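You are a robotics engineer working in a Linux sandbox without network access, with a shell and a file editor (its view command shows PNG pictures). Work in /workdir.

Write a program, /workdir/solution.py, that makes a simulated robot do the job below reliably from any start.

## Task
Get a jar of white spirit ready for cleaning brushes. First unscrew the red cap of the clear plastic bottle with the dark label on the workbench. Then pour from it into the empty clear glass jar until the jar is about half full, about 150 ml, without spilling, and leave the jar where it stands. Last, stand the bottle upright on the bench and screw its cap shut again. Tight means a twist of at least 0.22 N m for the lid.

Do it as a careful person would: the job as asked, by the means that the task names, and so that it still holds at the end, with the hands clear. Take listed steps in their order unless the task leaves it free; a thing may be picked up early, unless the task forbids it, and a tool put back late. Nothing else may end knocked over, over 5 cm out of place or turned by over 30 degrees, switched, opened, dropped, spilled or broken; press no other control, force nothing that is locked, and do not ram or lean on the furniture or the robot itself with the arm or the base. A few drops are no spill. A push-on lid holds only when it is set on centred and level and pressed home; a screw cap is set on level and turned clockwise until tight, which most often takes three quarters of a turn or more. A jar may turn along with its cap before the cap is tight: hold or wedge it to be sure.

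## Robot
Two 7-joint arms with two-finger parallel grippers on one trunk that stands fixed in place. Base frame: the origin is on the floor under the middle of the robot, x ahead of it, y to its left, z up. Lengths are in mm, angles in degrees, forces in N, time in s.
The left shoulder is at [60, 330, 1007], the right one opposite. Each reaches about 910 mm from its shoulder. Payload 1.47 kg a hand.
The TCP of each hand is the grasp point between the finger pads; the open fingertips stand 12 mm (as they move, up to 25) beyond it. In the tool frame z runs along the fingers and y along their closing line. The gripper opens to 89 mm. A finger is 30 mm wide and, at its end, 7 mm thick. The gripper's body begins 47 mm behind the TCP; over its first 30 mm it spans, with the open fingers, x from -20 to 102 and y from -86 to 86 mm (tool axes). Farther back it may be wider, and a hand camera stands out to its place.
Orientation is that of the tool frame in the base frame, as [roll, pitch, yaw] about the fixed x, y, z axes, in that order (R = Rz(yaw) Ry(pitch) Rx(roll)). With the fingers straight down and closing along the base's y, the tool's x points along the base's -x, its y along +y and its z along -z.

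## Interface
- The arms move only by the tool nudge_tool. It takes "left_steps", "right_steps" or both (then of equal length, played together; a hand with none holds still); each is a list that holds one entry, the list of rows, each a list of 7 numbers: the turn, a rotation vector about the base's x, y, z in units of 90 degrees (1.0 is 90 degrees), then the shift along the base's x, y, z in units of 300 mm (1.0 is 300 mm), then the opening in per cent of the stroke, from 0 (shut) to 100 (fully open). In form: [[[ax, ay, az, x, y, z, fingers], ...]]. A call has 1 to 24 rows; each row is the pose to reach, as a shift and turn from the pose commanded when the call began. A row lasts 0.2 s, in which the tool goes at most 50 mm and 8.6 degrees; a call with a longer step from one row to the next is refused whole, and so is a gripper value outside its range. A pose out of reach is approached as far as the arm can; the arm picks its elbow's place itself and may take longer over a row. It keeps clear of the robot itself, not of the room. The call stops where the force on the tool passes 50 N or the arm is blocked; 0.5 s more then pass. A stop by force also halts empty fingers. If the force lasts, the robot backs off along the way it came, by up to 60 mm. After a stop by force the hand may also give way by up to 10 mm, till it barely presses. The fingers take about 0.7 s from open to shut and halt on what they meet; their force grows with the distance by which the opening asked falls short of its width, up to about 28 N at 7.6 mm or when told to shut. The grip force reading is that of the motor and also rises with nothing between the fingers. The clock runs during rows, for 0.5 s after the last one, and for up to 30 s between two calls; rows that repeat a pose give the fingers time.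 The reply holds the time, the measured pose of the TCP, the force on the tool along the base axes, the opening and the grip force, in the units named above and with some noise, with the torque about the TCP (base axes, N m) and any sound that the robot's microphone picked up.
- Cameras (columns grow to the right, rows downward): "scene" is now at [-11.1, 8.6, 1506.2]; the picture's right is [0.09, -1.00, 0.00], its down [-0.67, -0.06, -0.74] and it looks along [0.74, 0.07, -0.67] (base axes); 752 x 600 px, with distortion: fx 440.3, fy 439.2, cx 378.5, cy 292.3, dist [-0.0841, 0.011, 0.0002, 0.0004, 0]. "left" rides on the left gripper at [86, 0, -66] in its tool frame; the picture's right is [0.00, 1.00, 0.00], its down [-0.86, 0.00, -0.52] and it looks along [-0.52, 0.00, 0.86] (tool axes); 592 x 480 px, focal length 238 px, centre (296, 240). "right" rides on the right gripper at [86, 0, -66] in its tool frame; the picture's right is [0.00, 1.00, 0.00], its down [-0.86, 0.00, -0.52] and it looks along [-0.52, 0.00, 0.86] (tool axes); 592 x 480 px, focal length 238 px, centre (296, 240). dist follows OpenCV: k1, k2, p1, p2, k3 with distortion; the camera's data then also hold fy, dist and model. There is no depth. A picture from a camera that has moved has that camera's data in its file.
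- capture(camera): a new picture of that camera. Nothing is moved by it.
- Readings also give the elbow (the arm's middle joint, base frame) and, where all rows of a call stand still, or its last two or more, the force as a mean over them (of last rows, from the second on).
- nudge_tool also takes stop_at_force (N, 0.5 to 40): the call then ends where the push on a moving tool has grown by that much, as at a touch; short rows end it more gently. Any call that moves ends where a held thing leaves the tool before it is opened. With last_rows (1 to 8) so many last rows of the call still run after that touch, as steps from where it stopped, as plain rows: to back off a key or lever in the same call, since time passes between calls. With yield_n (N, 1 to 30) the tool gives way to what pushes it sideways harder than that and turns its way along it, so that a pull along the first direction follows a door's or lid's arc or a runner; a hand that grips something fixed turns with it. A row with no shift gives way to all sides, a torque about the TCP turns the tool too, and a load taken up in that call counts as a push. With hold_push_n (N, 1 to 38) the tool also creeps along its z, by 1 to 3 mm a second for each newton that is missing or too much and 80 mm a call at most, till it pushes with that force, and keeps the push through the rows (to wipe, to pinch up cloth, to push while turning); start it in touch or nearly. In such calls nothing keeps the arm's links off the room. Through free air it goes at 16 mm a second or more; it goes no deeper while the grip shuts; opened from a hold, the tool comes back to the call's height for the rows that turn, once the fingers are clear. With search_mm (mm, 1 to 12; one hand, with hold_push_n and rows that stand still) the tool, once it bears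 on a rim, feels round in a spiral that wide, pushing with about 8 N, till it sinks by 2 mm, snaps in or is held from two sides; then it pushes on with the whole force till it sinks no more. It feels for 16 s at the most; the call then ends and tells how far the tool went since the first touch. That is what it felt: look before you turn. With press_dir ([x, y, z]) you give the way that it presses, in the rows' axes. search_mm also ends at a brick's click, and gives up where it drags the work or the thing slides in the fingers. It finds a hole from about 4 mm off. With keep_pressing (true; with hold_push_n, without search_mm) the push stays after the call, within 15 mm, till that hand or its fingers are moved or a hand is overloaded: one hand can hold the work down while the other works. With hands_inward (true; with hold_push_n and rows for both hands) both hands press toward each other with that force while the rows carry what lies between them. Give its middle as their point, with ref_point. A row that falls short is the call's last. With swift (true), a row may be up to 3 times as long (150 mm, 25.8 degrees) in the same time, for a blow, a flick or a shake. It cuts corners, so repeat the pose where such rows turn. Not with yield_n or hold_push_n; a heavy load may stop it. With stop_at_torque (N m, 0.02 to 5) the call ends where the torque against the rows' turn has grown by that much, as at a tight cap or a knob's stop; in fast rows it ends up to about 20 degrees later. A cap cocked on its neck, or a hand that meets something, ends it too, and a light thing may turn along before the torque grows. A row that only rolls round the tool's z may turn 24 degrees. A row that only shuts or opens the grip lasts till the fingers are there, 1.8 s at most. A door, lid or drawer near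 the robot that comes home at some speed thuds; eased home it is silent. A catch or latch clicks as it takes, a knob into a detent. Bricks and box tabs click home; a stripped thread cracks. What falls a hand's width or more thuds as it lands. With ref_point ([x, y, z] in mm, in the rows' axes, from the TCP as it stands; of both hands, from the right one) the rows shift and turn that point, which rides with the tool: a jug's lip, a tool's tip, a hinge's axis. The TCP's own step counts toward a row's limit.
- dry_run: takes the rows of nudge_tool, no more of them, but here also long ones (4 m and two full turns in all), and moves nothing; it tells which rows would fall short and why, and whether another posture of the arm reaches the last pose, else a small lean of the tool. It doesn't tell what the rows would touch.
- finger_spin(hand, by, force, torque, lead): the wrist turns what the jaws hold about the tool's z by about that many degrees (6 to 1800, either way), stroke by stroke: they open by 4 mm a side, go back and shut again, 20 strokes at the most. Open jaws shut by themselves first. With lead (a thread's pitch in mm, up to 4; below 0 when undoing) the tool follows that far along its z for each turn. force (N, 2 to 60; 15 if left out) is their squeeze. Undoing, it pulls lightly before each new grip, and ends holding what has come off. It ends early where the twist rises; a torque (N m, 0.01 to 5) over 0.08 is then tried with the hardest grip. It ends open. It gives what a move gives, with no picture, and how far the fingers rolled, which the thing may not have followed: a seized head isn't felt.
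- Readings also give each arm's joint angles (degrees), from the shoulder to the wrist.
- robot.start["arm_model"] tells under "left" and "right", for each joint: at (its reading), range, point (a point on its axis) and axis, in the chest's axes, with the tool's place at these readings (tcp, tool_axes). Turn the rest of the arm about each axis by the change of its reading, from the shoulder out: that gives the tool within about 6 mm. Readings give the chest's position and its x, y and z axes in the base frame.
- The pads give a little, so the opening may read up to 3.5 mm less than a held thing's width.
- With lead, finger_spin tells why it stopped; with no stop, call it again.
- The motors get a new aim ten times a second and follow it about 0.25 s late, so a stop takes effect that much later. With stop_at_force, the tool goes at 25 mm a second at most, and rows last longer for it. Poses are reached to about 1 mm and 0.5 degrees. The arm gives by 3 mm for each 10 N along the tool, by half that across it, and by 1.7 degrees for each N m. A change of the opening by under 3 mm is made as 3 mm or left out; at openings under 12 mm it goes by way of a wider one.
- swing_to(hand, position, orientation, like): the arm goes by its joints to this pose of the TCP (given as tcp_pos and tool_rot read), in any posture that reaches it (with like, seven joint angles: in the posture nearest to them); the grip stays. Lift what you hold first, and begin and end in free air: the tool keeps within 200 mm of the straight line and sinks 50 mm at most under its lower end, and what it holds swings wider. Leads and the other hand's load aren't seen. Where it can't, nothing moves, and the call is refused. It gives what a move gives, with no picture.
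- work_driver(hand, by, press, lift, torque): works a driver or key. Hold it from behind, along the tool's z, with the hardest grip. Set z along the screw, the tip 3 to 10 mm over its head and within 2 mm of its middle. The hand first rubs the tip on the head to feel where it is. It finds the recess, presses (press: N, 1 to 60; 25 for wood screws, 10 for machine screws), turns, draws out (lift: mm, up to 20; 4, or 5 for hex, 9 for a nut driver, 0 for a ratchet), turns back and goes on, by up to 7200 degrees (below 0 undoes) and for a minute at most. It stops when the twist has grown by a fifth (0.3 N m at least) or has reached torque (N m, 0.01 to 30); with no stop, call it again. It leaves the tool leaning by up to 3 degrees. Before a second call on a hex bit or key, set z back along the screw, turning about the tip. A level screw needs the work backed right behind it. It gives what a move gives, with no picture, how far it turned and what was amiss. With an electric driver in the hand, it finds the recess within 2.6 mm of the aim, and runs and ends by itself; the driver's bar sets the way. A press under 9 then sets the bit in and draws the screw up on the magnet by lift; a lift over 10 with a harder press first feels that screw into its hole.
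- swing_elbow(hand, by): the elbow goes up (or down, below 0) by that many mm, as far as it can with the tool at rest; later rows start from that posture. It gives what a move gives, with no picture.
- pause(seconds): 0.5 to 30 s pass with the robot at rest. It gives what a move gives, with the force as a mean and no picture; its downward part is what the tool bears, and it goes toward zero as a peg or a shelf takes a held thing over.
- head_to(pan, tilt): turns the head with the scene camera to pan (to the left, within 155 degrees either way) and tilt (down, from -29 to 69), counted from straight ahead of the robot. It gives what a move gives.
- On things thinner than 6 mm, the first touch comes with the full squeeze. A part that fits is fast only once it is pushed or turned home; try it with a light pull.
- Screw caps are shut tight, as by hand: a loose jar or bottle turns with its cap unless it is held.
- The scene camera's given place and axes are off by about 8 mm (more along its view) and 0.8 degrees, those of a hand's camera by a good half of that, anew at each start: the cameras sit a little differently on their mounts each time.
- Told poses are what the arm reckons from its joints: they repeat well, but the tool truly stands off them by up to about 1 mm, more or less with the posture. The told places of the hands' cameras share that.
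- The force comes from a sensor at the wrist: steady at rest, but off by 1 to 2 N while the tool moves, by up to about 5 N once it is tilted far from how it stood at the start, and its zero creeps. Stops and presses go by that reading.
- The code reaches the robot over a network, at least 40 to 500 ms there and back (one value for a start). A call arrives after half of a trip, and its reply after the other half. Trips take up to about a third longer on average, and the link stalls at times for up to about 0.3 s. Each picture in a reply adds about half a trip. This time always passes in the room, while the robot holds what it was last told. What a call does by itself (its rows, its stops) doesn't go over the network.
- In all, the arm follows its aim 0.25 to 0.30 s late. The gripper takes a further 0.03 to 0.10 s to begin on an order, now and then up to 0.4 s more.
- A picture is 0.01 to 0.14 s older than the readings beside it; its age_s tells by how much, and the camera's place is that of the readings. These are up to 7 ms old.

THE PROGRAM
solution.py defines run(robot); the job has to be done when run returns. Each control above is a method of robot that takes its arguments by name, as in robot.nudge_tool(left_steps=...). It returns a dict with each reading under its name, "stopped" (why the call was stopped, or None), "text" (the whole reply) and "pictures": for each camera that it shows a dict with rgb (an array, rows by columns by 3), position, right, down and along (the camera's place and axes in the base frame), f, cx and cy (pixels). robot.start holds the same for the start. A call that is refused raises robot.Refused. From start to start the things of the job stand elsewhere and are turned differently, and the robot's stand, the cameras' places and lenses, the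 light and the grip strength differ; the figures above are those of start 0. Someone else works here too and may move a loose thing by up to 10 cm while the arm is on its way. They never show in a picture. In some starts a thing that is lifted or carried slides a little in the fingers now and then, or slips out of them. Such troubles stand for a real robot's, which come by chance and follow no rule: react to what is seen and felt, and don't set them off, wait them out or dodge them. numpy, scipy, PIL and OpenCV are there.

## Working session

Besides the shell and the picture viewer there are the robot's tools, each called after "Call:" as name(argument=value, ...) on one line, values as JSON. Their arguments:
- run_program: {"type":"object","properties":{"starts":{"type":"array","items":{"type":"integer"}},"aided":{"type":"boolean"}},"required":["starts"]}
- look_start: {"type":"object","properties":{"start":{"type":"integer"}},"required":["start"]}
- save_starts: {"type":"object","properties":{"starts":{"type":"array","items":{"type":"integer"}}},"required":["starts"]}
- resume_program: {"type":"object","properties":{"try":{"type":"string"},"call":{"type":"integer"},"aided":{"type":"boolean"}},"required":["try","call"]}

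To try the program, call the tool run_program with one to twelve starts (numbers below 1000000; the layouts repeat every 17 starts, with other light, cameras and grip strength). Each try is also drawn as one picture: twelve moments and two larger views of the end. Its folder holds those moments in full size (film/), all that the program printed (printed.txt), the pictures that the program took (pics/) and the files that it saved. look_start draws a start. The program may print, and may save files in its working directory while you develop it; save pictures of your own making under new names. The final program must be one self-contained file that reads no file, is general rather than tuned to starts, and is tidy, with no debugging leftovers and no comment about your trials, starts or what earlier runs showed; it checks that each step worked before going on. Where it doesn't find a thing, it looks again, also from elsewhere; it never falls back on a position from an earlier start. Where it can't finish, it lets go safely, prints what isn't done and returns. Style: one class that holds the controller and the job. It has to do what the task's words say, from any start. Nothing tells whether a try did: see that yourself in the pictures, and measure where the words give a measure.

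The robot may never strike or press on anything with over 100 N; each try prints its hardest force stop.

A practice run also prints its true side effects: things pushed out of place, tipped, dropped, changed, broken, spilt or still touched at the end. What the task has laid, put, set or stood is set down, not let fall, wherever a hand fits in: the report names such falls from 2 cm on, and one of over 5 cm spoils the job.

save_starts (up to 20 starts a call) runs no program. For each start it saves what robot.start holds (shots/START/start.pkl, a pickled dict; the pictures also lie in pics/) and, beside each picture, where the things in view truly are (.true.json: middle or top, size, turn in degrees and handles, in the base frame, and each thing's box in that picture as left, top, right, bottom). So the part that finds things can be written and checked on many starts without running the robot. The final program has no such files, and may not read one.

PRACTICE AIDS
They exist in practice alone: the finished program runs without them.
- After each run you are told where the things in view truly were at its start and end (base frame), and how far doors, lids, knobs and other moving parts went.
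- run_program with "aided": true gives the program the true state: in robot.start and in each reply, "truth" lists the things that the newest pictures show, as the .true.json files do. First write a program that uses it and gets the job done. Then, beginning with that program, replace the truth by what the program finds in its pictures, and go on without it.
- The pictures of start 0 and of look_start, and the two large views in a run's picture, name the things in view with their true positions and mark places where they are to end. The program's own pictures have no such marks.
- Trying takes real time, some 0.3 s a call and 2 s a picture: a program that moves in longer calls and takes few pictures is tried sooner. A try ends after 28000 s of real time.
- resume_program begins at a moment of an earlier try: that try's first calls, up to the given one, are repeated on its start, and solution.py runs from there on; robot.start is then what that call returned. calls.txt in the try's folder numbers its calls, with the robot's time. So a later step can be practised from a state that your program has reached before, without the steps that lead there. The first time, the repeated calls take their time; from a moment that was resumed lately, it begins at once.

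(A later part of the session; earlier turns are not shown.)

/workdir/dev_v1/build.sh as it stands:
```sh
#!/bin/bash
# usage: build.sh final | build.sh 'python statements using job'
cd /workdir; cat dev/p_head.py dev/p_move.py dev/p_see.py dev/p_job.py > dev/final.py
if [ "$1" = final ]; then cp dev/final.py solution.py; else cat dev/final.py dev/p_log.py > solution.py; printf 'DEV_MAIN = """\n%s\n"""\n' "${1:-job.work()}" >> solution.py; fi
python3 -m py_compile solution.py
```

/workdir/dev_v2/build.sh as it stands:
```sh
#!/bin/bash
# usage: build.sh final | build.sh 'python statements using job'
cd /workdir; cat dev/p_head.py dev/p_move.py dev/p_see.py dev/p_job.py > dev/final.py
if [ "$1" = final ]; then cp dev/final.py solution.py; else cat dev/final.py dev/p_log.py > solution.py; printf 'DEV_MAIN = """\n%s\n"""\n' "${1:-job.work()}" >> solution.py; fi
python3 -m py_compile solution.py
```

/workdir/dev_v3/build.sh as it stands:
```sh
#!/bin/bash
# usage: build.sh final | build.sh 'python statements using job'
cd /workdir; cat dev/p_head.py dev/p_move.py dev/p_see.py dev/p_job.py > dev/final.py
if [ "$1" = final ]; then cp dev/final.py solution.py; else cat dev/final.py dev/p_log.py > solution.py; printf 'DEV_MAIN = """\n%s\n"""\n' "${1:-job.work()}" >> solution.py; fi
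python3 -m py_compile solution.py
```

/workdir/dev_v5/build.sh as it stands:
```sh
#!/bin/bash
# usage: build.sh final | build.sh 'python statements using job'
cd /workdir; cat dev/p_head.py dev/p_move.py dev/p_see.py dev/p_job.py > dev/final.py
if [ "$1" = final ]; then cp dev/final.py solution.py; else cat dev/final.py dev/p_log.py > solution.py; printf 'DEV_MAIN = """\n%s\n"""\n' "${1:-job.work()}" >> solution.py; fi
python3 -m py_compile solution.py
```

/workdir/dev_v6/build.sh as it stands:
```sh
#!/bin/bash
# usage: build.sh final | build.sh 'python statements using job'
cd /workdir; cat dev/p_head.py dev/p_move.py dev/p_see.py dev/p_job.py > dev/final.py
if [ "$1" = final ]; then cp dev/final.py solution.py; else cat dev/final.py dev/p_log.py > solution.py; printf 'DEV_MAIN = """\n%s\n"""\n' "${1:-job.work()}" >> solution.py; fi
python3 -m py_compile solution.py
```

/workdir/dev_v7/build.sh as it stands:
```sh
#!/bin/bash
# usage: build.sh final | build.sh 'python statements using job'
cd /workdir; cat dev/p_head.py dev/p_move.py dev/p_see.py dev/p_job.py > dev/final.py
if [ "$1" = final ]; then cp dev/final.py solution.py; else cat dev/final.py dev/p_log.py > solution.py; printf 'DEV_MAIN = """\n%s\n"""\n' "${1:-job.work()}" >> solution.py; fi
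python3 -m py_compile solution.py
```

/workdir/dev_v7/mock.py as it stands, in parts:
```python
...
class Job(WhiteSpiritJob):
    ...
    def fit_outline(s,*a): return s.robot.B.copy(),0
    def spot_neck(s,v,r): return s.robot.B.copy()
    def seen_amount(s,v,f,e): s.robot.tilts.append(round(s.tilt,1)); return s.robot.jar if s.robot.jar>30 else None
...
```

```bash
cd /workdir && sed -i 's/def spot_neck(s,v,r)/def spot_neck(s,v)/' dev/mock.py && dev/build.sh && python3 dev/mock.py 2>&1 | tail -60
```

```text
The job is done. The jar holds about 144 ml.
0 [ 841. -271.] J [646.   0.] W [ 650. -230.  780.] via [ 650. -230.  780.] az -38 jar 144 tight low 34 near 155 t 244 80 45
The job is done. The jar holds about 144 ml.
1 [780.  -5.] J [725. 244.] W [ 620. -120.  780.] via [ 620. -120.  780.] az -39 jar 144 tight low 34 near 180 t 245 80 45
The job is done. The jar holds about 144 ml.
2 [ 701. -103.] J [664. 284.] W [ 620. -120.  780.] via [ 620. -120.  780.] az -39 jar 144 tight low 34 near 314 t 244 80 45
The job is done. The jar holds about 144 ml.
3 [ 675. -343.] J [715. 193.] W [ 610. -270.  780.] via [ 610. -270.  780.] az -47 jar 144 tight low 34 near 400 t 246 80 45
The job is done. The jar holds about 144 ml.
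4 [817.  28.] J [658.  14.] W [ 650. -230.  780.] via [ 650. -230.  780.] az -44 jar 144 tight low 34 near 51 t 245 80 45
The job is done. The jar holds about 144 ml.
5 [639.  54.] J [547. 304.] W [ 620. -120.  780.] via [ 620. -120.  780.] az -39 jar 144 tight low 34 near 191 t 246 80 45
The job is done. The jar holds about 144 ml.
6 [812.   2.] J [671. 130.] W [ 630. -150.  780.] via [ 630. -150.  780.] az -40 jar 144 tight low 34 near 114 t 245 80 45
The job is done. The jar holds about 144 ml.
7 [731.  24.] J [778. 324.] W [ 620. -120.  780.] via [ 620. -120.  780.] az -39 jar 144 tight low 34 near 229 t 246 80 45
The job is done. The jar holds about 144 ml.
8 [ 593. -193.] J [765. 191.] W [ 593. -193.  780.] via None az -44 jar 144 tight low 34 near 346 t 229 71 42
The job is done. The jar holds about 144 ml.
9 [ 643. -203.] J [596.  41.] W [ 643. -203.  780.] via None az -30 jar 144 tight low 34 near 173 t 227 71 42
The job is done. The jar holds about 144 ml.
10 [755. -96.] J [624. 236.] W [ 650. -220.  780.] via [ 650. -220.  780.] az -43 jar 144 tight low 34 near 282 t 246 80 45
The job is done. The jar holds about 144 ml.
11 [ 614. -298.] J [709.  26.] W [ 614. -298.  780.] via None az -49 jar 144 tight low 34 near 263 t 229 71 42
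The job is done. The jar holds about 144 ml.
12 [ 587. -164.] J [641. 259.] W [ 587. -164.  780.] via None az -43 jar 144 tight low 34 near 351 t 229 71 42
The job is done. The jar holds about 144 ml.
13 [ 689. -144.] J [746. 174.] W [ 630. -150.  780.] via [ 630. -150.  780.] az -40 jar 144 tight low 34 near 248 t 243 80 45
The job is done. The jar holds about 144 ml.
14 [ 596. -332.] J [726. 216.] W [ 570. -300.  780.] via [ 570. -300.  780.] az -51 jar 144 tight low 34 near 464 t 247 80 45
The job is done. The jar holds about 144 ml.
15 [ 680. -238.] J [552. -50.] W [ 570. -290.  780.] via [ 570. -290.  780.] az -39 jar 144 tight low 34 near 150 t 243 80 45
The job is done. The jar holds about 144 ml.
16 [ 655. -219.] J [621. -13.] W [ 655. -219.  780.] via None az -31 jar 144 tight low 34 near 134 t 227 71 42
[85.4, 86.4, 87.3, 88.3, 89.3, 89.7, 90.0, 90.5, 90.9, 91.2, 91.3, 91.3, 91.3, 91.4, 0.0]
```

Call:
run_program(starts=[5,24,216,212,201,17], aided=true)

```text
start 5: the program ran to its end; ended at 280 s after 144 calls; force stops 0; side effects: none; picture: runs/033_start5/film.png
truly, at the start (base frame, mm): white spirit bottle middle [639.0, 54.0, 901.0], turned 22.0 degrees; brush jar middle [547.0, 304.0, 834.0], turned 7.0 degrees; lid middle [639.0, 54.0, 1015.0], turned 22.0 degrees
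truly, at the end (base frame, mm): white spirit bottle middle [604.0, -118.0, 901.0], turned 6.0 degrees; brush jar middle [547.0, 304.0, 834.0], turned 7.0 degrees; lid middle [604.0, -118.0, 1016.0], turned 91.0 degrees
.2, 0.4] w=72.8/54.1 q=[2, 24, 28, 69, -11, 89, 6]
#138 [2s] t=265.4 capture right TRUE bottle=[604, -119, 902]/0 sh jar=[547, 304, 834]/0 lid=[604, -119, 1016]/0
    cap_height 1.4569877414742223
#139 [4s] t=267.4 nudge_tool right p=[602.3, -119.9, 1079.4] F=[0.19, 0.3, 0.34] w=72.8/54.1 q=[2, 24, 28, 69, -11, 89, 6]
#140 [3s] t=268.8 nudge_tool right p=[602.1, -119.7, 1079.5] F=[0.0, 0.3, 0.3] w=72.8/54.1 q=[3, 24, 26, 69, -10, 89, 19]
#141 [7s] t=271.6 nudge_tool right p=[519.3, -280.4, 1189.9] F=[-0.2, 0.6, 0.3] w=72.8/88.7 q=[-9, -30, 8, 124, 22, 49, -30]
#142 [3s] t=273.2 nudge_tool left p=[608.2, -122.7, 910.0] F=[0.37, 0.72, 1.93] w=88.7/88.7 q=[53, 58, -17, 104, 5, -70, 12]
#143 [3s] t=274.9 nudge_tool left p=[549.7, -76.2, 910.1] F=[0.3, 0.6, 2.0] w=88.7/88.7 q=[54, 51, -16, 121, 6, -80, 12]
#144 [9s] t=279.6 nudge_tool left p=[679.6, 400.6, 1189.6] F=[1.1, 1.0, 2.5] w=88.7/88.7 q=[29, 8, -45, 127, -22, -47, 22]
The job is done. The jar holds about 148 ml.
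real end 23:02:17

start 24: the program ran to its end; ended at 280 s after 132 calls; force stops 0; side effects: none; picture: runs/033_start24/film.png
truly, at the start (base frame, mm): white spirit bottle middle [731.0, 24.0, 901.0], turned -36.0 degrees; brush jar middle [778.0, 324.0, 834.0], turned 140.0 degrees; lid middle [731.0, 24.0, 1015.0], turned -36.0 degrees
truly, at the end (base frame, mm): white spirit bottle middle [617.0, -113.0, 901.0], turned -53.0 degrees; brush jar middle [778.0, 324.0, 834.0], turned 140.0 degrees; lid middle [617.0, -113.0, 1016.0], turned 39.0 degrees
.8/54.4 q=[2, 29, 31, 63, -14, 91, 8]
#126 [2s] t=265.3 capture right TRUE bottle=[616, -112, 902]/1 sh jar=[778, 324, 834]/0 lid=[615, -111, 1016]/1
    cap_height 2.6246081275932056
#127 [4s] t=267.6 nudge_tool right p=[613.2, -110.8, 1078.8] F=[0.23, -0.07, -0.31] w=72.8/54.4 q=[2, 29, 31, 63, -14, 91, 8]
#128 [4s] t=269.1 nudge_tool right p=[613.1, -110.8, 1078.9] F=[0.1, -0.1, -0.3] w=72.8/54.4 q=[3, 28, 28, 63, -13, 91, 20]
#129 [7s] t=272.0 nudge_tool right p=[519.3, -280.3, 1189.6] F=[0.3, 0.0, -0.5] w=72.8/88.8 q=[-12, -30, 10, 124, 24, 49, -31]
#130 [3s] t=273.6 nudge_tool left p=[618.1, -114.1, 909.4] F=[-0.07, 0.06, 0.57] w=88.8/88.8 q=[81, 82, -64, 105, 13, -64, 60]
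#131 [4s] t=275.3 nudge_tool left p=[559.1, -68.0, 909.3] F=[0.0, 0.1, 0.4] w=88.8/88.8 q=[88, 79, -63, 123, 14, -74, 60]
#132 [8s] t=280.0 nudge_tool left p=[679.6, 400.4, 1189.9] F=[-0.3, -0.5, 0.3] w=88.8/88.8 q=[55, 40, -93, 122, -33, -61, 65]
The job is done. The jar holds about 147 ml.
real end 23:01:50

start 216: the program ran to its end; ended at 192 s after 127 calls; force stops 0; side effects: none; picture: runs/033_start216/film.png
truly, at the start (base frame, mm): white spirit bottle middle [587.0, -164.0, 901.0], turned -155.0 degrees; brush jar middle [641.0, 259.0, 834.0], turned -128.0 degrees; lid middle [587.0, -164.0, 1015.0], turned -155.0 degrees
truly, at the end (base frame, mm): white spirit bottle middle [593.0, -169.0, 901.0], turned -148.0 degrees; brush jar middle [641.0, 259.0, 834.0], turned -128.0 degrees; lid middle [593.0, -169.0, 1016.0], turned -89.0 degrees
53.9 q=[-13, 20, 38, 77, -12, 87, 8]
#121 [1s] t=180.3 capture right TRUE bottle=[593, -169, 902]/0 sh jar=[641, 259, 834]/0 lid=[593, -169, 1016]/0
    cap_height 1.156473771314495
#122 [2s] t=181.5 nudge_tool right p=[592.5, -167.8, 1081.4] F=[-0.15, 0.18, -0.05] w=72.8/53.9 q=[-13, 20, 38, 77, -12, 87, 8]
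#123 [3s] t=182.5 nudge_tool right p=[592.4, -167.5, 1081.4] F=[-0.1, 0.3, -0.1] w=72.8/53.9 q=[-11, 20, 36, 77, -11, 87, 19]
#124 [6s] t=184.7 nudge_tool right p=[519.8, -279.8, 1190.2] F=[1.4, 1.9, 0.9] w=72.8/88.9 q=[-20, -31, 16, 123, 30, 52, -35]
#125 [2s] t=185.9 nudge_tool left p=[596.2, -173.3, 910.9] F=[0.37, -0.46, 0.33] w=88.9/88.9 q=[63, 63, -29, 98, 6, -65, 24]
#126 [3s] t=187.2 nudge_tool left p=[541.4, -122.1, 911.0] F=[0.3, -0.2, 0.5] w=88.9/88.9 q=[66, 56, -29, 116, 6, -76, 22]
#127 [7s] t=191.6 nudge_tool left p=[679.6, 400.7, 1190.2] F=[-0.2, -1.0, 0.4] w=88.9/88.9 q=[43, 12, -63, 126, -26, -48, 29]
The job is done. The jar holds about 165 ml.
real end 22:57:43

start 212: the program ran to its end; ended at 233 s after 146 calls; force stops 0; side effects: none; picture: runs/033_start212/film.png
truly, at the start (base frame, mm): white spirit bottle middle [593.0, -193.0, 901.0], turned -172.0 degrees; brush jar middle [765.0, 191.0, 834.0], turned -58.0 degrees; lid middle [593.0, -193.0, 1015.0], turned -172.0 degrees
truly, at the end (base frame, mm): white spirit bottle middle [598.0, -197.0, 901.0], turned 180.0 degrees; brush jar middle [765.0, 191.0, 834.0], turned -58.0 degrees; lid middle [598.0, -197.0, 1016.0], turned -96.0 degrees
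q=[-14, 19, 36, 78, -11, 86, 7]
#140 [2s] t=221.1 capture right TRUE bottle=[599, -198, 902]/1 sh jar=[765, 191, 834]/0 lid=[600, -198, 1016]/1
    cap_height 2.9230242161949036
#141 [3s] t=222.4 nudge_tool right p=[598.7, -195.8, 1078.6] F=[-0.13, 0.36, 0.19] w=72.9/54.2 q=[-14, 19, 36, 78, -11, 86, 7]
#142 [3s] t=223.5 nudge_tool right p=[598.6, -195.9, 1078.6] F=[-0.2, 0.3, 0.0] w=72.9/54.2 q=[-13, 19, 34, 78, -10, 86, 20]
#143 [7s] t=225.9 nudge_tool right p=[520.1, -280.3, 1190.1] F=[0.0, 0.5, 0.2] w=72.9/88.9 q=[-19, -30, 15, 124, 29, 51, -35]
#144 [3s] t=227.4 nudge_tool left p=[601.2, -199.5, 910.5] F=[0.09, -0.18, -1.17] w=88.9/88.9 q=[81, 84, -64, 93, 13, -58, 59]
#145 [3s] t=228.7 nudge_tool left p=[547.4, -147.1, 910.7] F=[-0.1, -0.1, -1.1] w=88.9/88.9 q=[90, 80, -63, 113, 13, -68, 60]
#146 [9s] t=233.3 nudge_tool left p=[679.5, 400.0, 1190.0] F=[-0.4, -1.3, -0.7] w=88.9/88.9 q=[55, 39, -92, 122, -33, -61, 64]
The job is done. The jar holds about 154 ml.
real end 22:59:11

start 201: the program ran to its end; ended at 264 s after 130 calls; force stops 0; side effects: none; picture: runs/033_start201/film.png
truly, at the start (base frame, mm): white spirit bottle middle [596.0, -332.0, 901.0], turned -94.0 degrees; brush jar middle [726.0, 216.0, 834.0], turned 141.0 degrees; lid middle [596.0, -332.0, 1015.0], turned -94.0 degrees
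truly, at the end (base frame, mm): white spirit bottle middle [564.0, -299.0, 901.0], turned -96.0 degrees; brush jar middle [726.0, 216.0, 834.0], turned 141.0 degrees; lid middle [564.0, -299.0, 1016.0], turned -24.0 degrees
 w=72.8/54.3 q=[-38, 7, 45, 92, -5, 83, 4]
#124 [2s] t=248.9 capture right TRUE bottle=[565, -300, 902]/1 sh jar=[726, 216, 834]/0 lid=[567, -302, 1016]/1
    cap_height 1.2675503054451838
#125 [3s] t=250.8 nudge_tool right p=[564.4, -300.8, 1080.2] F=[-0.1, 0.2, -0.67] w=72.8/54.3 q=[-38, 7, 45, 92, -5, 83, 4]
#126 [3s] t=252.2 nudge_tool right p=[564.4, -300.6, 1080.0] F=[0.2, 0.1, -0.5] w=72.8/54.3 q=[-37, 7, 44, 92, -5, 83, 20]
#127 [7s] t=255.0 nudge_tool right p=[519.5, -280.2, 1190.4] F=[-1.5, 1.4, -1.1] w=72.8/88.7 q=[-30, -32, 23, 123, 36, 54, -39]
#128 [3s] t=256.6 nudge_tool left p=[569.7, -304.8, 910.1] F=[-0.54, 0.71, 1.61] w=88.7/88.7 q=[79, 88, -64, 73, 14, -48, 56]
#129 [4s] t=258.1 nudge_tool left p=[521.9, -246.7, 910.7] F=[0.1, 0.5, 1.9] w=88.7/88.7 q=[90, 82, -62, 98, 13, -60, 57]
#130 [9s] t=263.6 nudge_tool left p=[680.3, 399.0, 1190.0] F=[2.2, 1.9, 0.2] w=88.7/88.7 q=[55, 35, -90, 122, -33, -59, 60]
The job is done. The jar holds about 146 ml.
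real end 23:00:12

start 17: the program ran to its end; ended at 224 s after 126 calls; force stops 0; side effects: none; picture: runs/033_start17/film.png
truly, at the start (base frame, mm): white spirit bottle middle [841.0, -271.0, 901.0], turned -157.0 degrees; brush jar middle [646.0, 0.0, 834.0], turned -163.0 degrees
truly, at the end (base frame, mm): white spirit bottle middle [644.0, -232.0, 901.0], turned -143.0 degrees; brush jar middle [646.0, 0.0, 834.0], turned -163.0 degrees; lid middle [644.0, -232.0, 1016.0], turned -77.0 degrees
4.4 q=[-8, 27, 27, 65, -12, 91, 6]
#120 [2s] t=210.6 capture right TRUE bottle=[644, -232, 901]/0 sh jar=[646, 0, 834]/0 lid=[644, -232, 1016]/0
    cap_height -0.11765145857009429
#121 [3s] t=212.2 nudge_tool right p=[641.8, -232.6, 1081.2] F=[-0.29, 0.25, -0.32] w=72.7/54.4 q=[-8, 27, 27, 65, -12, 91, 6]
#122 [3s] t=213.4 nudge_tool right p=[641.7, -232.8, 1081.0] F=[-0.2, 0.0, -0.5] w=72.7/54.4 q=[-7, 27, 24, 65, -11, 91, 19]
#123 [7s] t=215.9 nudge_tool right p=[519.9, -280.3, 1190.5] F=[0.6, -2.1, -1.5] w=72.7/88.9 q=[-15, -30, 13, 124, 27, 50, -33]
#124 [3s] t=217.3 nudge_tool left p=[646.7, -233.8, 910.8] F=[1.08, 1.68, -1.22] w=88.9/88.9 q=[78, 92, -70, 77, 22, -40, 59]
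#125 [4s] t=218.7 nudge_tool left p=[587.0, -188.1, 911.2] F=[1.2, 1.3, -1.4] w=88.9/88.9 q=[90, 86, -67, 101, 21, -52, 59]
#126 [8s] t=223.4 nudge_tool left p=[679.3, 400.9, 1189.2] F=[0.1, 2.0, -0.4] w=88.9/88.9 q=[55, 36, -90, 122, -32, -59, 60]
The job is done. The jar holds about 138 ml.
real end 22:57:45
```

```bash
cd /workdir && for s in 5 24 216 212 201 17; do echo "=== $s"; grep -E "spot_neck|cap_offset|cap_is_down|lower_cap|Trying|Not done|slid|slipped|Looking|cap_height|STOP|measure_amount|fill " runs/033_start$s/printed.txt | cut -c1-260; done; python3 dev/t_end.py 033
```

```text
=== 5
#16 [6s] t=34.6 nudge_tool right p=[620.4, -120.2, 1025.7] F=[-0.1, 0.1, -2.2] w=88.7/34.3 q=[-60, 14, 83, 119, -28, 25, 20] STOP: stopped in row 9 (right hand): the force on the tool changed by as much as was asked
#38 [76s] t=102.1 finger_spin right p=[620.0, -120.5, 1036.5] F=[0.1, 0.3, -0.2] w=73.6/34.3 q=[-20, 42, 69, 70, -39, 92, -160] STOP: it has come off its thread and is still held {'fingers rolled': -361.0, 'strokes': 4}
    spot_neck [ 618.5 -120.   779.8]
    cap_offset [1.1 0.3 0.3]
The bottle has slid in the fingers; taking it afresh.
#47 [5s] t=117.5 nudge_tool left p=[622.2, -122.3, 946.8] F=[0.5, -0.1, 2.9] w=72.8/34.3 q=[82, 80, -68, 105, 9, -62, 63] STOP: stopped in row 3 (left hand): the force on the tool changed by as much as was asked
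    fill (152.9, np.float64(90.08965514214786))
    measure_amount 148.3
#116 [12s] t=215.0 nudge_tool left p=[607.0, -117.5, 924.0] F=[0.0, 0.8, -0.4] w=72.8/34.0 q=[54, 54, -19, 107, 4, -68, 14] STOP: stopped in row 16 (left hand): the force on the tool changed by as much as was asked
    spot_neck [ 602.  -119.5  779.9]
    cap_offset [ 1.1  0.3 -5.2]
    cap_offset [ 1.   0.2 -4.9]
    cap_is_down True
    lower_cap True
#134 [49s] t=259.8 finger_spin right p=[602.8, -119.5, 1030.8] F=[0.19, 0.54, 0.41] w=72.8/51.2 q=[5, 22, 22, 79, -8, 80, 60] STOP: the twist at the wrist rose to the torque asked for {'fingers rolled': 259.0, 'strokes': 3}
    cap_height 1.4569877414742223
=== 24
#16 [6s] t=36.7 nudge_tool right p=[620.3, -119.4, 1026.5] F=[0.2, 0.0, -3.5] w=88.8/34.4 q=[-66, 14, 86, 125, -45, 13, 34] STOP: stopped in row 9 (right hand): the force on the tool changed by as much as was asked
#38 [75s] t=104.5 finger_spin right p=[619.7, -117.1, 1034.8] F=[0.1, -0.1, -0.3] w=74.8/34.4 q=[-21, 43, 72, 70, -41, 92, -159] STOP: it has come off its thread and is still held {'fingers rolled': -361.0, 'strokes': 4}
    spot_neck [ 618.  -117.7  778.8]
    cap_offset [ 1.6 -0.  -1.3]
    fill (151.2, np.float64(91.1185036122913))
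    measure_amount 146.9
#104 [13s] t=211.6 nudge_tool left p=[612.2, -112.4, 914.8] F=[0.0, -0.1, 0.0] w=73.2/34.4 q=[82, 82, -65, 107, 12, -65, 61] STOP: stopped in row 17 (left hand): the force on the tool changed by as much as was asked
    spot_neck [ 613.3 -111.   779.1]
    cap_offset [ 1.6 -0.4 -6.4]
    cap_offset [ 1.7 -0.7 -6.8]
    cap_is_down True
    lower_cap True
#122 [51s] t=259.5 finger_spin right p=[615.5, -111.5, 1029.4] F=[0.19, -0.02, -0.32] w=72.8/51.2 q=[4, 26, 24, 74, -10, 82, 59] STOP: the twist at the wrist rose to the torque asked for {'fingers rolled': 260.0, 'strokes': 3}
    cap_height 2.6246081275932056
=== 216
#26 [72s] t=67.8 finger_spin right p=[588.1, -163.5, 1035.3] F=[-0.2, 0.2, 0.0] w=74.4/34.3 q=[-39, 44, 86, 84, -44, 91, -164] STOP: it has come off its thread and is still held {'fingers rolled': -371.0, 'strokes': 4}
    spot_neck [ 587.4 -163.4  780.5]
    cap_offset [1.  0.6 0.6]
    fill (158.8, np.float64(93.11390762396839))
    measure_amount 165.0
#99 [11s] t=138.8 nudge_tool left p=[585.8, -163.4, 919.8] F=[0.4, -0.5, 0.9] w=72.8/34.3 q=[65, 60, -31, 102, 6, -66, 24] STOP: stopped in row 17 (left hand): the force on the tool changed by as much as was asked
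    spot_neck [ 592.1 -168.3  780.7]
    cap_offset [ 1.6  0.2 -3.9]
    cap_offset [ 1.9 -0.3 -7.7]
    cap_is_down True
    lower_cap True
#117 [50s] t=176.2 finger_spin right p=[592.8, -169.6, 1029.5] F=[-0.02, 0.35, 0.1] w=72.8/51.3 q=[-10, 18, 33, 87, -10, 78, 59] STOP: the twist at the wrist rose to the torque asked for {'fingers rolled': 260.0, 'strokes': 3}
    cap_height 1.156473771314495
=== 212
#26 [73s] t=69.9 finger_spin right p=[595.3, -193.2, 1032.6] F=[-0.2, 0.0, -0.2] w=74.5/33.9 q=[-42, 44, 86, 85, -44, 91, -163] STOP: it has come off its thread and is still held {'fingers rolled': -371.0, 'strokes': 4}
    spot_neck [ 593.5 -193.3  779. ]
    cap_offset [ 1.2  0.2 -1.2]
The bottle has slid in the fingers; taking it afresh.
#35 [6s] t=83.1 nudge_tool left p=[599.0, -197.2, 933.1] F=[0.3, -0.4, -3.3] w=74.1/33.9 q=[84, 83, -69, 96, 10, -57, 64] STOP: stopped in row 8 (left hand): the force on the tool changed by as much as was asked
The bottle has slid in the fingers; taking it afresh.
#46 [7s] t=96.8 nudge_tool left p=[597.1, -192.2, 924.1] F=[0.3, -0.2, -3.5] w=73.7/33.9 q=[83, 84, -67, 96, 11, -58, 62] STOP: stopped in row 11 (left hand): the force on the tool changed by as much as was asked
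    fill (158.1, np.float64(92.29312356829348))
    measure_amount 153.7
#116 [11s] t=168.3 nudge_tool left p=[594.5, -190.7, 913.9] F=[0.1, -0.3, -1.3] w=72.9/33.9 q=[83, 84, -66, 97, 12, -59, 60] STOP: stopped in row 17 (left hand): the force on the tool changed by as much as was asked
    spot_neck [ 598.8 -196.5  779.1]
    cap_offset [ 1.1  0.  -3. ]
#130 [6s] t=186.1 nudge_tool right p=[600.3, -196.2, 1040.7] F=[-0.1, 0.4, 0.5] w=73.3/33.9 q=[-40, 36, 77, 83, -35, 88, -138] STOP: stopped in row 8 (right hand): the force on the tool changed by as much as was asked
    cap_offset [ 1.7 -0.3 -3.3]
    cap_is_down False
#132 [34s] t=196.2 nudge_tool right p=[600.4, -198.7, 1025.1] F=[-0.97, 0.59, 7.18] w=73.3/33.9 q=[-41, 36, 76, 86, -35, 85, -138] STOP: stopped in row 3 (right hand): it sank and bears again, or is held from two sides {'the right tool went since the first tou
    cap_offset [ 2.   0.  -3.4]
    cap_is_down True
    lower_cap True
#136 [54s] t=216.6 finger_spin right p=[600.0, -197.9, 1027.4] F=[-0.07, 0.5, -0.13] w=72.9/51.1 q=[-12, 17, 31, 88, -9, 77, 58] STOP: the twist at the wrist rose to the torque asked for {'fingers rolled': 261.0, 'strokes': 3}
    cap_height 2.9230242161949036
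=== 201
#16 [6s] t=32.8 nudge_tool right p=[570.3, -300.0, 1025.3] F=[-1.2, 1.1, -3.2] w=88.7/34.4 q=[-104, 37, 116, 132, -59, 40, 41] STOP: stopped in row 9 (right hand): the force on the tool changed by as much as was asked
#38 [73s] t=97.8 finger_spin right p=[571.9, -299.5, 1036.4] F=[0.0, 0.3, -0.4] w=73.9/34.4 q=[-62, 50, 100, 93, -49, 96, -168] STOP: it has come off its thread and is still held {'fingers rolled': -381.0, 'strokes': 4}
    spot_neck [ 569.8 -299.4  779.8]
    cap_offset [ 1.1 -0.1  1.2]
    fill (151.5, np.float64(90.22362987111984))
    measure_amount 146.3
#100 [12s] t=188.4 nudge_tool left p=[571.6, -303.2, 912.5] F=[-0.1, 0.7, 1.4] w=73.9/34.4 q=[79, 88, -64, 74, 13, -48, 56] STOP: stopped in row 18 (left hand): the force on the tool changed by as much as was asked
    spot_neck [ 564.5 -300.4  779.9]
    cap_offset [1.9 0.6 1.5]
#114 [8s] t=210.5 nudge_tool right p=[567.1, -301.8, 1045.8] F=[-0.1, -0.1, -0.2] w=73.9/34.4 q=[-66, 35, 92, 95, -35, 87, -132] STOP: stopped in row 9 (right hand): the force on the tool changed by as much as was asked
    cap_offset [2.1 0.8 1. ]
    cap_is_down False
#116 [34s] t=221.4 nudge_tool right p=[567.2, -303.5, 1030.4] F=[-1.22, 0.8, 6.21] w=73.9/34.4 q=[-66, 36, 91, 97, -35, 85, -133] STOP: stopped in row 3 (right hand): it sank and bears again, or is held from two sides {'the right tool went since the first touc
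    cap_offset [2.9 0.2 0.4]
    cap_is_down True
    lower_cap True
#120 [49s] t=243.0 finger_spin right p=[567.9, -302.6, 1031.7] F=[0.17, 0.17, -0.78] w=72.8/51.1 q=[-37, 9, 43, 98, -5, 76, 60] STOP: the twist at the wrist rose to the torque asked for {'fingers rolled': 261.0, 'strokes': 3}
    cap_height 1.2675503054451838
=== 17
#16 [6s] t=31.6 nudge_tool right p=[650.5, -230.2, 1028.3] F=[0.6, -2.6, -5.0] w=88.9/33.8 q=[-78, 20, 87, 124, -65, 14, 49] STOP: stopped in row 9 (right hand): the force on the tool changed by as much as was asked
#38 [73s] t=90.7 finger_spin right p=[651.4, -230.9, 1035.7] F=[-0.2, 0.0, -0.1] w=74.9/34.6 q=[-31, 44, 71, 69, -41, 93, -160] STOP: it has come off its thread and is still held {'fingers rolled': -361.0, 'strokes': 4}
    spot_neck [ 649.2 -230.2  780.6]
    cap_offset [ 1.7 -0.6 -0.3]
    fill (152.2, np.float64(90.33532424999284))
    measure_amount 137.6
#96 [11s] t=160.9 nudge_tool left p=[644.5, -231.7, 917.9] F=[1.3, 1.2, -2.6] w=72.7/34.6 q=[79, 90, -70, 79, 20, -41, 59] STOP: stopped in row 16 (left hand): the force on the tool changed by as much as was asked
    spot_neck [ 641.8 -232.8  781. ]
    cap_offset [ 1.9 -0.8  0.2]
#110 [7s] t=179.6 nudge_tool right p=[644.3, -234.0, 1044.7] F=[-0.5, 0.1, 0.3] w=73.1/34.6 q=[-31, 38, 65, 71, -34, 91, -141] STOP: stopped in row 9 (right hand): the force on the tool changed by as much as was asked
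    cap_offset [ 2.3 -0.1 -0.2]
    cap_is_down False
#112 [17s] t=185.2 nudge_tool right p=[644.3, -232.1, 1028.8] F=[-1.18, -0.75, 5.48] w=72.7/34.6 q=[-31, 38, 64, 73, -34, 89, -140] STOP: stopped in row 3 (right hand): it sank and bears again, or is held from two sides {'the right tool went since the first to
    cap_offset [ 2.8 -0.1 -0.5]
    cap_is_down True
    lower_cap True
#116 [49s] t=205.7 finger_spin right p=[644.4, -232.4, 1030.0] F=[0.11, 0.2, -0.2] w=72.7/51.1 q=[-5, 25, 20, 75, -8, 82, 59] STOP: the twist at the wrist rose to the torque asked for {'fingers rolled': 263.0, 'strokes': 3}
    cap_height -0.11765145857009429
runs/033_start17 measured (own scene picture, last frame) [140, 138] said ['138']
runs/033_start201 measured (own scene picture, last frame) [147, 152] said ['146']
runs/033_start212 measured (own scene picture, last frame) [159, 160] said ['154']
runs/033_start216 measured (own scene picture, last frame) [159, 155] said ['165']
runs/033_start24 measured (own scene picture, last frame) [149, 146] said ['147']
runs/033_start5 measured (own scene picture, last frame) [152, 156] said ['148']
```

```bash
cd /workdir && for r in 022 023 024 025 026 027 028 029 030 031 033; do n=$(ls -d runs/${r}_* 2>/dev/null | wc -l); s=$(grep -l "first tou" runs/${r}_*/printed.txt 2>/dev/null | wc -l); echo "$r runs=$n searched=$s"; done; grep -h "first tou" runs/033_*/printed.txt | cut -c1-500; for s in 17 201 212 216 24 5; do echo == $s; grep -B3 -A12 "spot_neck" runs/033_start$s/printed.txt | grep -E "TRUE|spot_neck|find_neck|cap_offset" | cut -c1-200; done
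```

```text
022 runs=12 searched=8
023 runs=1 searched=0
024 runs=1 searched=1
025 runs=12 searched=8
026 runs=1 searched=0
027 runs=1 searched=0
028 runs=8 searched=5
029 runs=8 searched=0
030 runs=1 searched=0
031 runs=8 searched=6
033 runs=6 searched=3
#112 [17s] t=185.2 nudge_tool right p=[644.3, -232.1, 1028.8] F=[-1.18, -0.75, 5.48] w=72.7/34.6 q=[-31, 38, 64, 73, -34, 89, -140] STOP: stopped in row 3 (right hand): it sank and bears again, or is held from two sides {'the right tool went since the first touch': [-0.4, 0.8, -15.6]}
#116 [34s] t=221.4 nudge_tool right p=[567.2, -303.5, 1030.4] F=[-1.22, 0.8, 6.21] w=73.9/34.4 q=[-66, 36, 91, 97, -35, 85, -133] STOP: stopped in row 3 (right hand): it sank and bears again, or is held from two sides {'the right tool went since the first touch': [-0.5, -2.7, -15.1]}
#132 [34s] t=196.2 nudge_tool right p=[600.4, -198.7, 1025.1] F=[-0.97, 0.59, 7.18] w=73.3/33.9 q=[-41, 36, 76, 86, -35, 85, -138] STOP: stopped in row 3 (right hand): it sank and bears again, or is held from two sides {'the right tool went since the first touch': [-0.4, -3.2, -15.4]}
== 17
#41 [2s] t=93.2 capture left TRUE bottle=[651, -230, 902]/0 sh jar=[646, 0, 834]/0 lid=[651, -231, 1070]/0
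    find_neck (True, array([ 651.1, -231.2,  780.6]))
#42 [2s] t=93.2 capture right TRUE bottle=[651, -230, 901]/0 sh jar=[646, 0, 834]/0 lid=[651, -231, 1070]/0
    spot_neck [ 649.2 -230.2  780.6]
    cap_offset [ 1.7 -0.6 -0.3]
#46 [2s] t=101.6 capture left TRUE bottle=[651, -230, 936]/0 sh jar=[646, 0, 834]/0 lid=[660, -410, 1071]/0
#48 [2s] t=107.7 capture left TRUE bottle=[650, -230, 1049]/0 sh jar=[646, 0, 834]/0 lid=[660, -410, 1071]/0
#108 [2s] t=175.2 capture right TRUE bottle=[644, -232, 902]/1 sh jar=[646, 0, 834]/0 lid=[643, -235, 1071]/1
    spot_neck [ 641.8 -232.8  781. ]
    cap_offset [ 1.9 -0.8  0.2]
#111 [3s] t=179.6 capture right TRUE bottle=[644, -232, 902]/1 sh jar=[646, 0, 834]/0 lid=[644, -234, 1034]/0
    cap_offset [ 2.3 -0.1 -0.2]
#113 [2s] t=185.2 capture right TRUE bottle=[644, -232, 902]/0 sh jar=[646, 0, 834]/0 lid=[644, -232, 1019]/0
    cap_offset [ 2.8 -0.1 -0.5]
== 201
#41 [2s] t=100.8 capture left TRUE bottle=[571, -299, 902]/0 sh jar=[726, 216, 834]/0 lid=[572, -298, 1070]/0
    find_neck (True, array([ 572.2, -299. ,  779.8]))
#42 [2s] t=100.8 capture right TRUE bottle=[571, -299, 902]/0 sh jar=[726, 216, 834]/0 lid=[572, -298, 1070]/0
    spot_neck [ 569.8 -299.4  779.8]
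    cap_offset [ 1.1 -0.1  1.2]
#46 [2s] t=110.4 capture left TRUE bottle=[571, -298, 936]/0 sh jar=[726, 216, 834]/0 lid=[600, -479, 1070]/0
#48 [3s] t=116.8 capture left TRUE bottle=[571, -299, 1049]/0 sh jar=[726, 216, 834]/0 lid=[600, -479, 1070]/0
#112 [2s] t=205.7 capture right TRUE bottle=[567, -301, 902]/0 sh jar=[726, 216, 834]/0 lid=[566, -302, 1068]/1
    spot_neck [ 564.5 -300.4  779.9]
    cap_offset [1.9 0.6 1.5]
#115 [3s] t=210.5 capture right TRUE bottle=[567, -301, 902]/0 sh jar=[726, 216, 834]/0 lid=[568, -301, 1034]/1
    cap_offset [2.1 0.8 1. ]
#117 [2s] t=221.4 capture right TRUE bottle=[566, -301, 902]/1 sh jar=[726, 216, 834]/0 lid=[567, -303, 1019]/1
    cap_offset [2.9 0.2 0.4]
== 212
#29 [2s] t=72.3 capture left TRUE bottle=[594, -193, 902]/0 sh jar=[765, 191, 834]/0 lid=[595, -193, 1069]/0
    find_neck (True, array([ 594.1, -190.5,  779. ]))
#30 [2s] t=72.3 capture right TRUE bottle=[594, -193, 902]/0 sh jar=[765, 191, 834]/0 lid=[595, -193, 1069]/0
    spot_neck [ 593.5 -193.3  779. ]
    cap_offset [ 1.2  0.2 -1.2]
#34 [2s] t=80.4 capture left TRUE bottle=[595, -192, 915]/1 sh jar=[765, 191, 834]/0 lid=[670, -360, 1073]/0
#39 [1s] t=86.8 capture left TRUE bottle=[595, -192, 901]/0 sh jar=[765, 191, 834]/0 lid=[670, -359, 1073]/0
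#128 [2s] t=182.1 capture right TRUE bottle=[600, -197, 902]/0 sh jar=[765, 191, 834]/0 lid=[597, -198, 1073]/0
    spot_neck [ 598.8 -196.5  779.1]
    cap_offset [ 1.1  0.  -3. ]
#131 [2s] t=186.1 capture right TRUE bottle=[600, -197, 902]/0 sh jar=[765, 191, 834]/0 lid=[600, -196, 1034]/0
    cap_offset [ 1.7 -0.3 -3.3]
#133 [3s] t=196.2 capture right TRUE bottle=[600, -198, 902]/0 sh jar=[765, 191, 834]/0 lid=[600, -199, 1019]/0
    cap_offset [ 2.   0.  -3.4]
== 216
#29 [1s] t=70.0 capture left TRUE bottle=[588, -164, 902]/0 sh jar=[641, 259, 834]/0 lid=[588, -164, 1070]/1
    find_neck (True, array([ 587.3, -164.3,  780.5]))
#30 [1s] t=70.0 capture right TRUE bottle=[588, -164, 902]/0 sh jar=[641, 259, 834]/0 lid=[588, -164, 1070]/1
    spot_neck [ 587.4 -163.4  780.5]
    cap_offset [1.  0.6 0.6]
#34 [1s] t=77.4 capture left TRUE bottle=[587, -164, 937]/0 sh jar=[641, 259, 834]/0 lid=[660, -331, 1070]/1
#36 [2s] t=82.9 capture left TRUE bottle=[587, -164, 1050]/0 sh jar=[641, 259, 834]/0 lid=[660, -331, 1070]/1
#111 [1s] t=151.3 capture right TRUE bottle=[593, -169, 902]/0 sh jar=[641, 259, 834]/0 lid=[593, -171, 1074]/0
    spot_neck [ 592.1 -168.3  780.7]
    cap_offset [ 1.6  0.2 -3.9]
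#114 [2s] t=156.3 capture right TRUE bottle=[593, -169, 902]/0 sh jar=[641, 259, 834]/0 lid=[593, -169, 1022]/0
    cap_offset [ 1.9 -0.3 -7.7]
== 24
#41 [2s] t=107.6 capture left TRUE bottle=[620, -117, 902]/0 sh jar=[778, 324, 834]/0 lid=[620, -117, 1072]/0
    find_neck (True, array([ 620.5, -116.6,  778.8]))
#42 [3s] t=107.6 capture right TRUE bottle=[620, -117, 902]/0 sh jar=[778, 324, 834]/0 lid=[620, -117, 1072]/0
    spot_neck [ 618.  -117.7  778.8]
    cap_offset [ 1.6 -0.  -1.3]
#46 [2s] t=117.8 capture left TRUE bottle=[620, -117, 937]/0 sh jar=[778, 324, 834]/0 lid=[670, -290, 1075]/0
#48 [3s] t=124.6 capture left TRUE bottle=[620, -117, 1049]/0 sh jar=[778, 324, 834]/0 lid=[670, -290, 1075]/0
#116 [4s] t=230.6 capture right TRUE bottle=[615, -112, 902]/0 sh jar=[778, 324, 834]/0 lid=[616, -111, 1076]/0
    spot_neck [ 613.3 -111.   779.1]
    cap_offset [ 1.6 -0.4 -6.4]
#119 [2s] t=237.3 capture right TRUE bottle=[615, -110, 902]/0 sh jar=[778, 324, 834]/0 lid=[615, -110, 1020]/0
    cap_offset [ 1.7 -0.7 -6.8]
== 5
#41 [2s] t=105.3 capture left TRUE bottle=[620, -120, 902]/0 sh jar=[547, 304, 834]/0 lid=[620, -121, 1070]/1
    find_neck (True, array([ 618.7, -121.2,  779.8]))
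#42 [3s] t=105.3 capture right TRUE bottle=[620, -120, 902]/0 sh jar=[547, 304, 834]/0 lid=[620, -121, 1070]/1
    spot_neck [ 618.5 -120.   779.8]
    cap_offset [1.1 0.3 0.3]
#46 [2s] t=114.9 capture left TRUE bottle=[621, -121, 902]/0 sh jar=[547, 304, 834]/0 lid=[620, -300, 1070]/1
#51 [2s] t=122.1 capture left TRUE bottle=[621, -121, 901]/0 sh jar=[547, 304, 834]/0 lid=[620, -300, 1070]/1
#128 [2s] t=231.9 capture right TRUE bottle=[604, -119, 902]/1 sh jar=[547, 304, 834]/0 lid=[604, -123, 1075]/0
    spot_neck [ 602.  -119.5  779.9]
    cap_offset [ 1.1  0.3 -5.2]
#131 [3s] t=238.3 capture right TRUE bottle=[604, -119, 902]/1 sh jar=[547, 304, 834]/0 lid=[604, -120, 1019]/0
    cap_offset [ 1.   0.2 -4.9]
```

View /workdir/runs/033_start5/film.png

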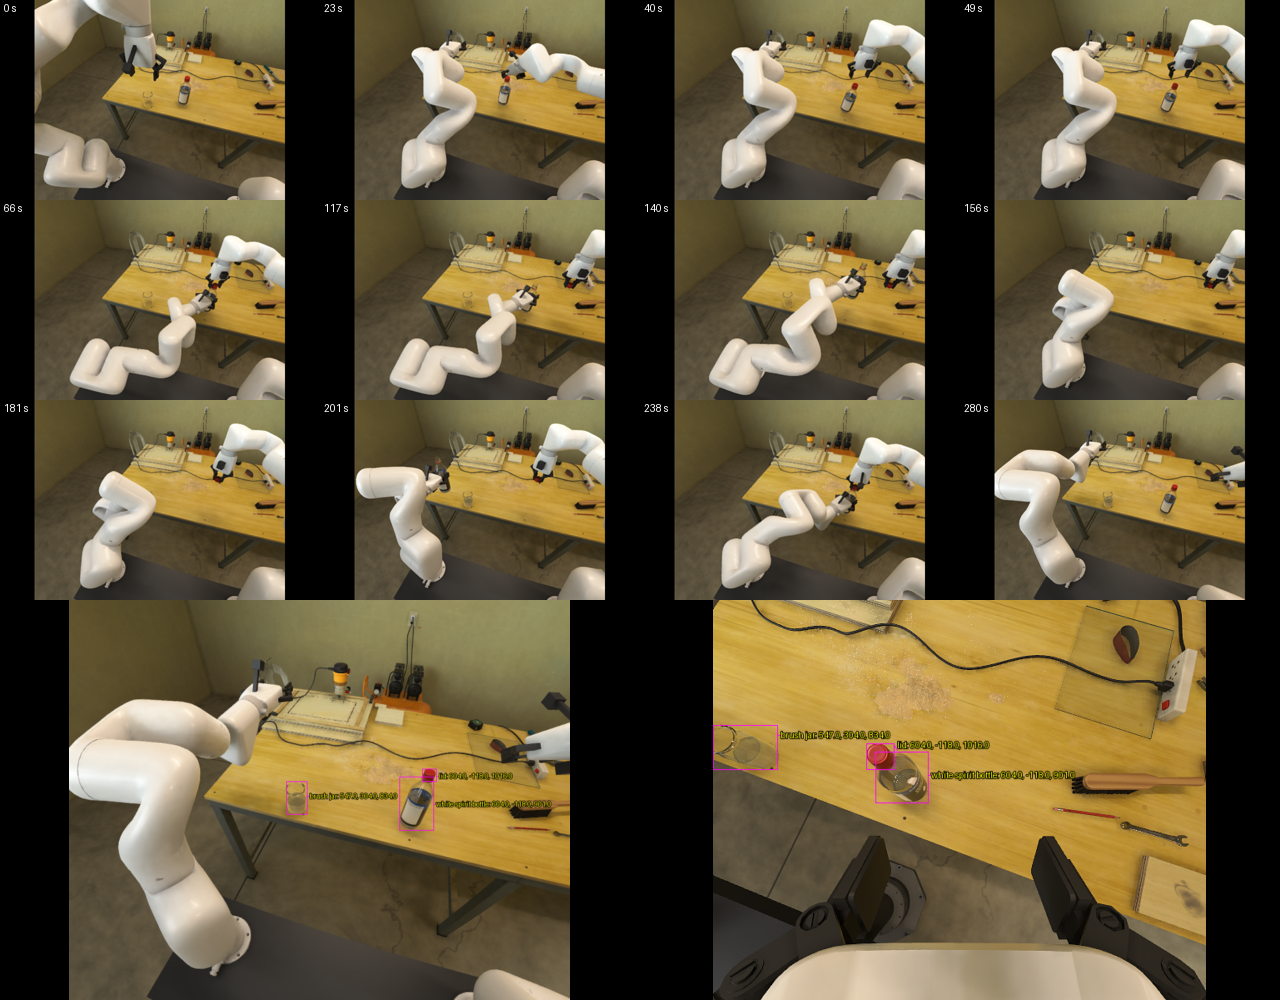

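```bash
cd /workdir && for f in res17 drop flip tail; do echo "--- $f"; cat dev/$f.txt; done; ls runs | tail -50 | tr '\n' ' '; sed -n 95,105p runs/012_start17/calls.txt | cut -c1-200
```

```text
--- res17
job.mounts = {'left': (np.array([-1.19, 0.31, 5.53]), np.array([[0.99999, 0.00441, 0.00099], [-0.00439, 0.9999, -0.0131], [-0.00105, 0.0131, 0.99991]])),'right': (np.array([3.66, -1.48, 5.8]), np.array([[0.99997, -0.00577, -0.00479], [0.00576, 0.99998, -0.00202], [0.0048, 0.00199, 0.99999]]))}
job.bench = 781.3; job.bottle = np.array([651.2, -232.4, 780.4]); job.jar = np.array([645., -1, 781.3]); job.azimuth = -37.43; job.empty_force = 1.31
job.pour_way = (-17.93, 22); job.amount = 153.6; job.mouth = np.array([82., 1, -24])
job.cap_way = (np.array([651.7, -231.7, 1035.1]) - job.bottle, job.aims["right"][1], -162); job.cap_in_hand = np.array([.4, .3, .3])
job.carried = {"left": BODY_GRIP, "right": LOOSE_GRIP}; job.openings = {"left": 0., "right": 0.}
v = job.look("scene"); job.aim_scene_camera(v, 60); job.map_bench([job.look("scene"), job.look("right")])
--- drop
job.grip("right", 60.); job.grip("right", 0.); job.carried["right"] = None
--- flip
job.stand_bottle(); job.seat_cap(); job.cap_height()
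azimuth, grip = job.azimuth + 105, job.bottle + 247 * UP
aside = grip + 72 * UP - 130 * heading(azimuth)
first, halfway, last = (facing(azimuth, 20 - roll / 4.5) @ turn(UP, 180 - roll) for roll in (0, 90, 180))
job.move("right", (aside + 40 * UP, halfway), (aside, first))
job.move("right", (grip - 60 * first[:, 2], first), (grip, first), speed=80); job.look("scene")
job.grip_loose_cap()
job.move("right", (grip + 35 * UP, first), speed=50)
job.move("right", (aside, first), (aside, halfway), (aside, last), (grip + 25 * UP, last), speed=100); job.look("scene")
job.move("right", (grip - 6 * UP, last), speed=12, stop_at_force=3); job.carried["right"] = None; job.grip("right", 60.)
job.move("right", job.shifted("right", 60 * UP), (aside + 40 * UP, halfway), speed=100); job.look("scene")
spot = np.array([SPOT_X, SPOT_Y, 780.5]); pitch = 50 if span(spot - job.shoulders["right"]) > 630 else 90
job.move("right", job.over_bottle(70, pitch), job.over_bottle(24, pitch), speed=100); job.grip_loose_cap()
job.move("right", job.over_bottle(70, pitch), speed=100)
job.travel("right", job.at_loose_cap(spot + 15 * UP), 310); job.set_down("right"); job.grip("right", 60.)
job.move("right", job.shifted("right", 290 * UP - 100 * heading(0))); job.look("scene"); print("PREPARED")
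--- tail
closed = job.attempt("closing the bottle", job.close_bottle, tries=2)
if job.carried["left"]: job.attempt("standing", job.return_bottle)
for hand in HANDS[::-1]: job.attempt("clearing", lambda: job.withdraw(hand))
print("closed", closed)
022_start210 022_start211 023_start204 024_start204 025_start212 025_start213 025_start214 025_start215 025_start216 025_start217 025_start218 025_start219 025_start220 025_start221 025_start225 025_start227 026_start212 027_start220 028_start17 028_start201 028_start204 028_start206 028_start212 028_start220 028_start23 028_start5 029_start201 029_start206 029_start209 029_start212 029_start220 029_start23 029_start24 029_start5 030_start206 031_start201 031_start206 031_start209 031_start216 031_start218 031_start22 031_start24 031_start5 032_start5 033_start17 033_start201 033_start212 033_start216 033_start24 033_start5 95 142.6 s nudge_tool
96 142.8 s capture
97 144.3 s nudge_tool
98 146.1 s pause
99 146.3 s capture
100 150.8 s nudge_tool
101 151.1 s capture
102 153.8 s nudge_tool
103 154.1 s capture
104 157.2 s nudge_tool
105 160.0 s nudge_tool
```

```bash
cd /workdir && cp -r dev dev_v8 && dev/build.sh "$(cat dev/res17.txt dev/drop.txt dev/tail.txt)" && tail -15 solution.py | cut -c1-150
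```

```text
    exec(DEV_MAIN, dict(globals(), job=job, robot=robot))
    print("real end", _time.strftime("%H:%M:%S"), " " * 1500)
DEV_MAIN = """
job.mounts = {'left': (np.array([-1.19, 0.31, 5.53]), np.array([[0.99999, 0.00441, 0.00099], [-0.00439, 0.9999, -0.0131], [-0.00105, 0.0131, 0.99991]]
job.bench = 781.3; job.bottle = np.array([651.2, -232.4, 780.4]); job.jar = np.array([645., -1, 781.3]); job.azimuth = -37.43; job.empty_force = 1.31
job.pour_way = (-17.93, 22); job.amount = 153.6; job.mouth = np.array([82., 1, -24])
job.cap_way = (np.array([651.7, -231.7, 1035.1]) - job.bottle, job.aims["right"][1], -162); job.cap_in_hand = np.array([.4, .3, .3])
job.carried = {"left": BODY_GRIP, "right": LOOSE_GRIP}; job.openings = {"left": 0., "right": 0.}
v = job.look("scene"); job.aim_scene_camera(v, 60); job.map_bench([job.look("scene"), job.look("right")])
job.grip("right", 60.); job.grip("right", 0.); job.carried["right"] = None
closed = job.attempt("closing the bottle", job.close_bottle, tries=2)
if job.carried["left"]: job.attempt("standing", job.return_bottle)
for hand in HANDS[::-1]: job.attempt("clearing", lambda: job.withdraw(hand))
print("closed", closed)
"""
```

Call:
resume_program(try="012_start17", call=101, aided=true)

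```text
start 17: the program ran to its end; ended at 368 s after 109 calls; force stops 0; side effects: white spirit/cap on the floor; white spirit/cap was dropped, not set down; picture: runs/034_start17/film.png
truly, at the start (base frame, mm): white spirit bottle middle [841.0, -271.0, 901.0], turned -157.0 degrees; brush jar middle [646.0, 0.0, 834.0], turned -163.0 degrees
truly, at the end (base frame, mm): white spirit bottle middle [670.0, -245.0, 901.0], turned -143.0 degrees; brush jar middle [646.0, 0.0, 834.0], turned -163.0 degrees
P: stopped in row 15 (left hand): the force on the tool changed by as much as was asked
#103 [2s] t=356.2 nudge_tool left p=[669.5, -243.9, 922.7] F=[1.03, 1.57, -1.49] w=88.9/88.9 q=[74, 95, -79, 70, 18, -35, 69]
#104 [2s] t=357.4 nudge_tool right p=[661.1, -419.1, 1081.9] F=[0.54, -1.64, -1.73] w=88.9/88.9 q=[-50, -1, 42, 116, 2, 24, 0]
#105 [2s] t=358.5 nudge_tool right p=[661.1, -419.1, 1081.8] F=[0.5, -1.7, -1.6] w=88.9/88.9 q=[-50, -1, 41, 117, 2, 24, 20]
#106 [4s] t=361.1 nudge_tool right p=[520.5, -279.4, 1191.1] F=[0.4, -2.2, -1.6] w=88.9/88.9 q=[-28, -32, 22, 123, 35, 54, -38]
#107 [2s] t=362.3 nudge_tool left p=[669.3, -244.1, 922.7] F=[0.98, 1.77, -1.71] w=88.9/88.9 q=[74, 95, -79, 70, 18, -35, 69]
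#108 [2s] t=363.6 nudge_tool left p=[609.1, -199.1, 923.0] F=[1.0, 1.9, -1.6] w=88.9/88.9 q=[88, 92, -76, 96, 15, -47, 72]
#109 [7s] t=368.2 nudge_tool left p=[679.6, 400.9, 1189.8] F=[0.2, 1.9, -0.6] w=88.9/88.9 q=[54, 45, -95, 121, -33, -64, 70]
closed False
real end 23:38:32
```

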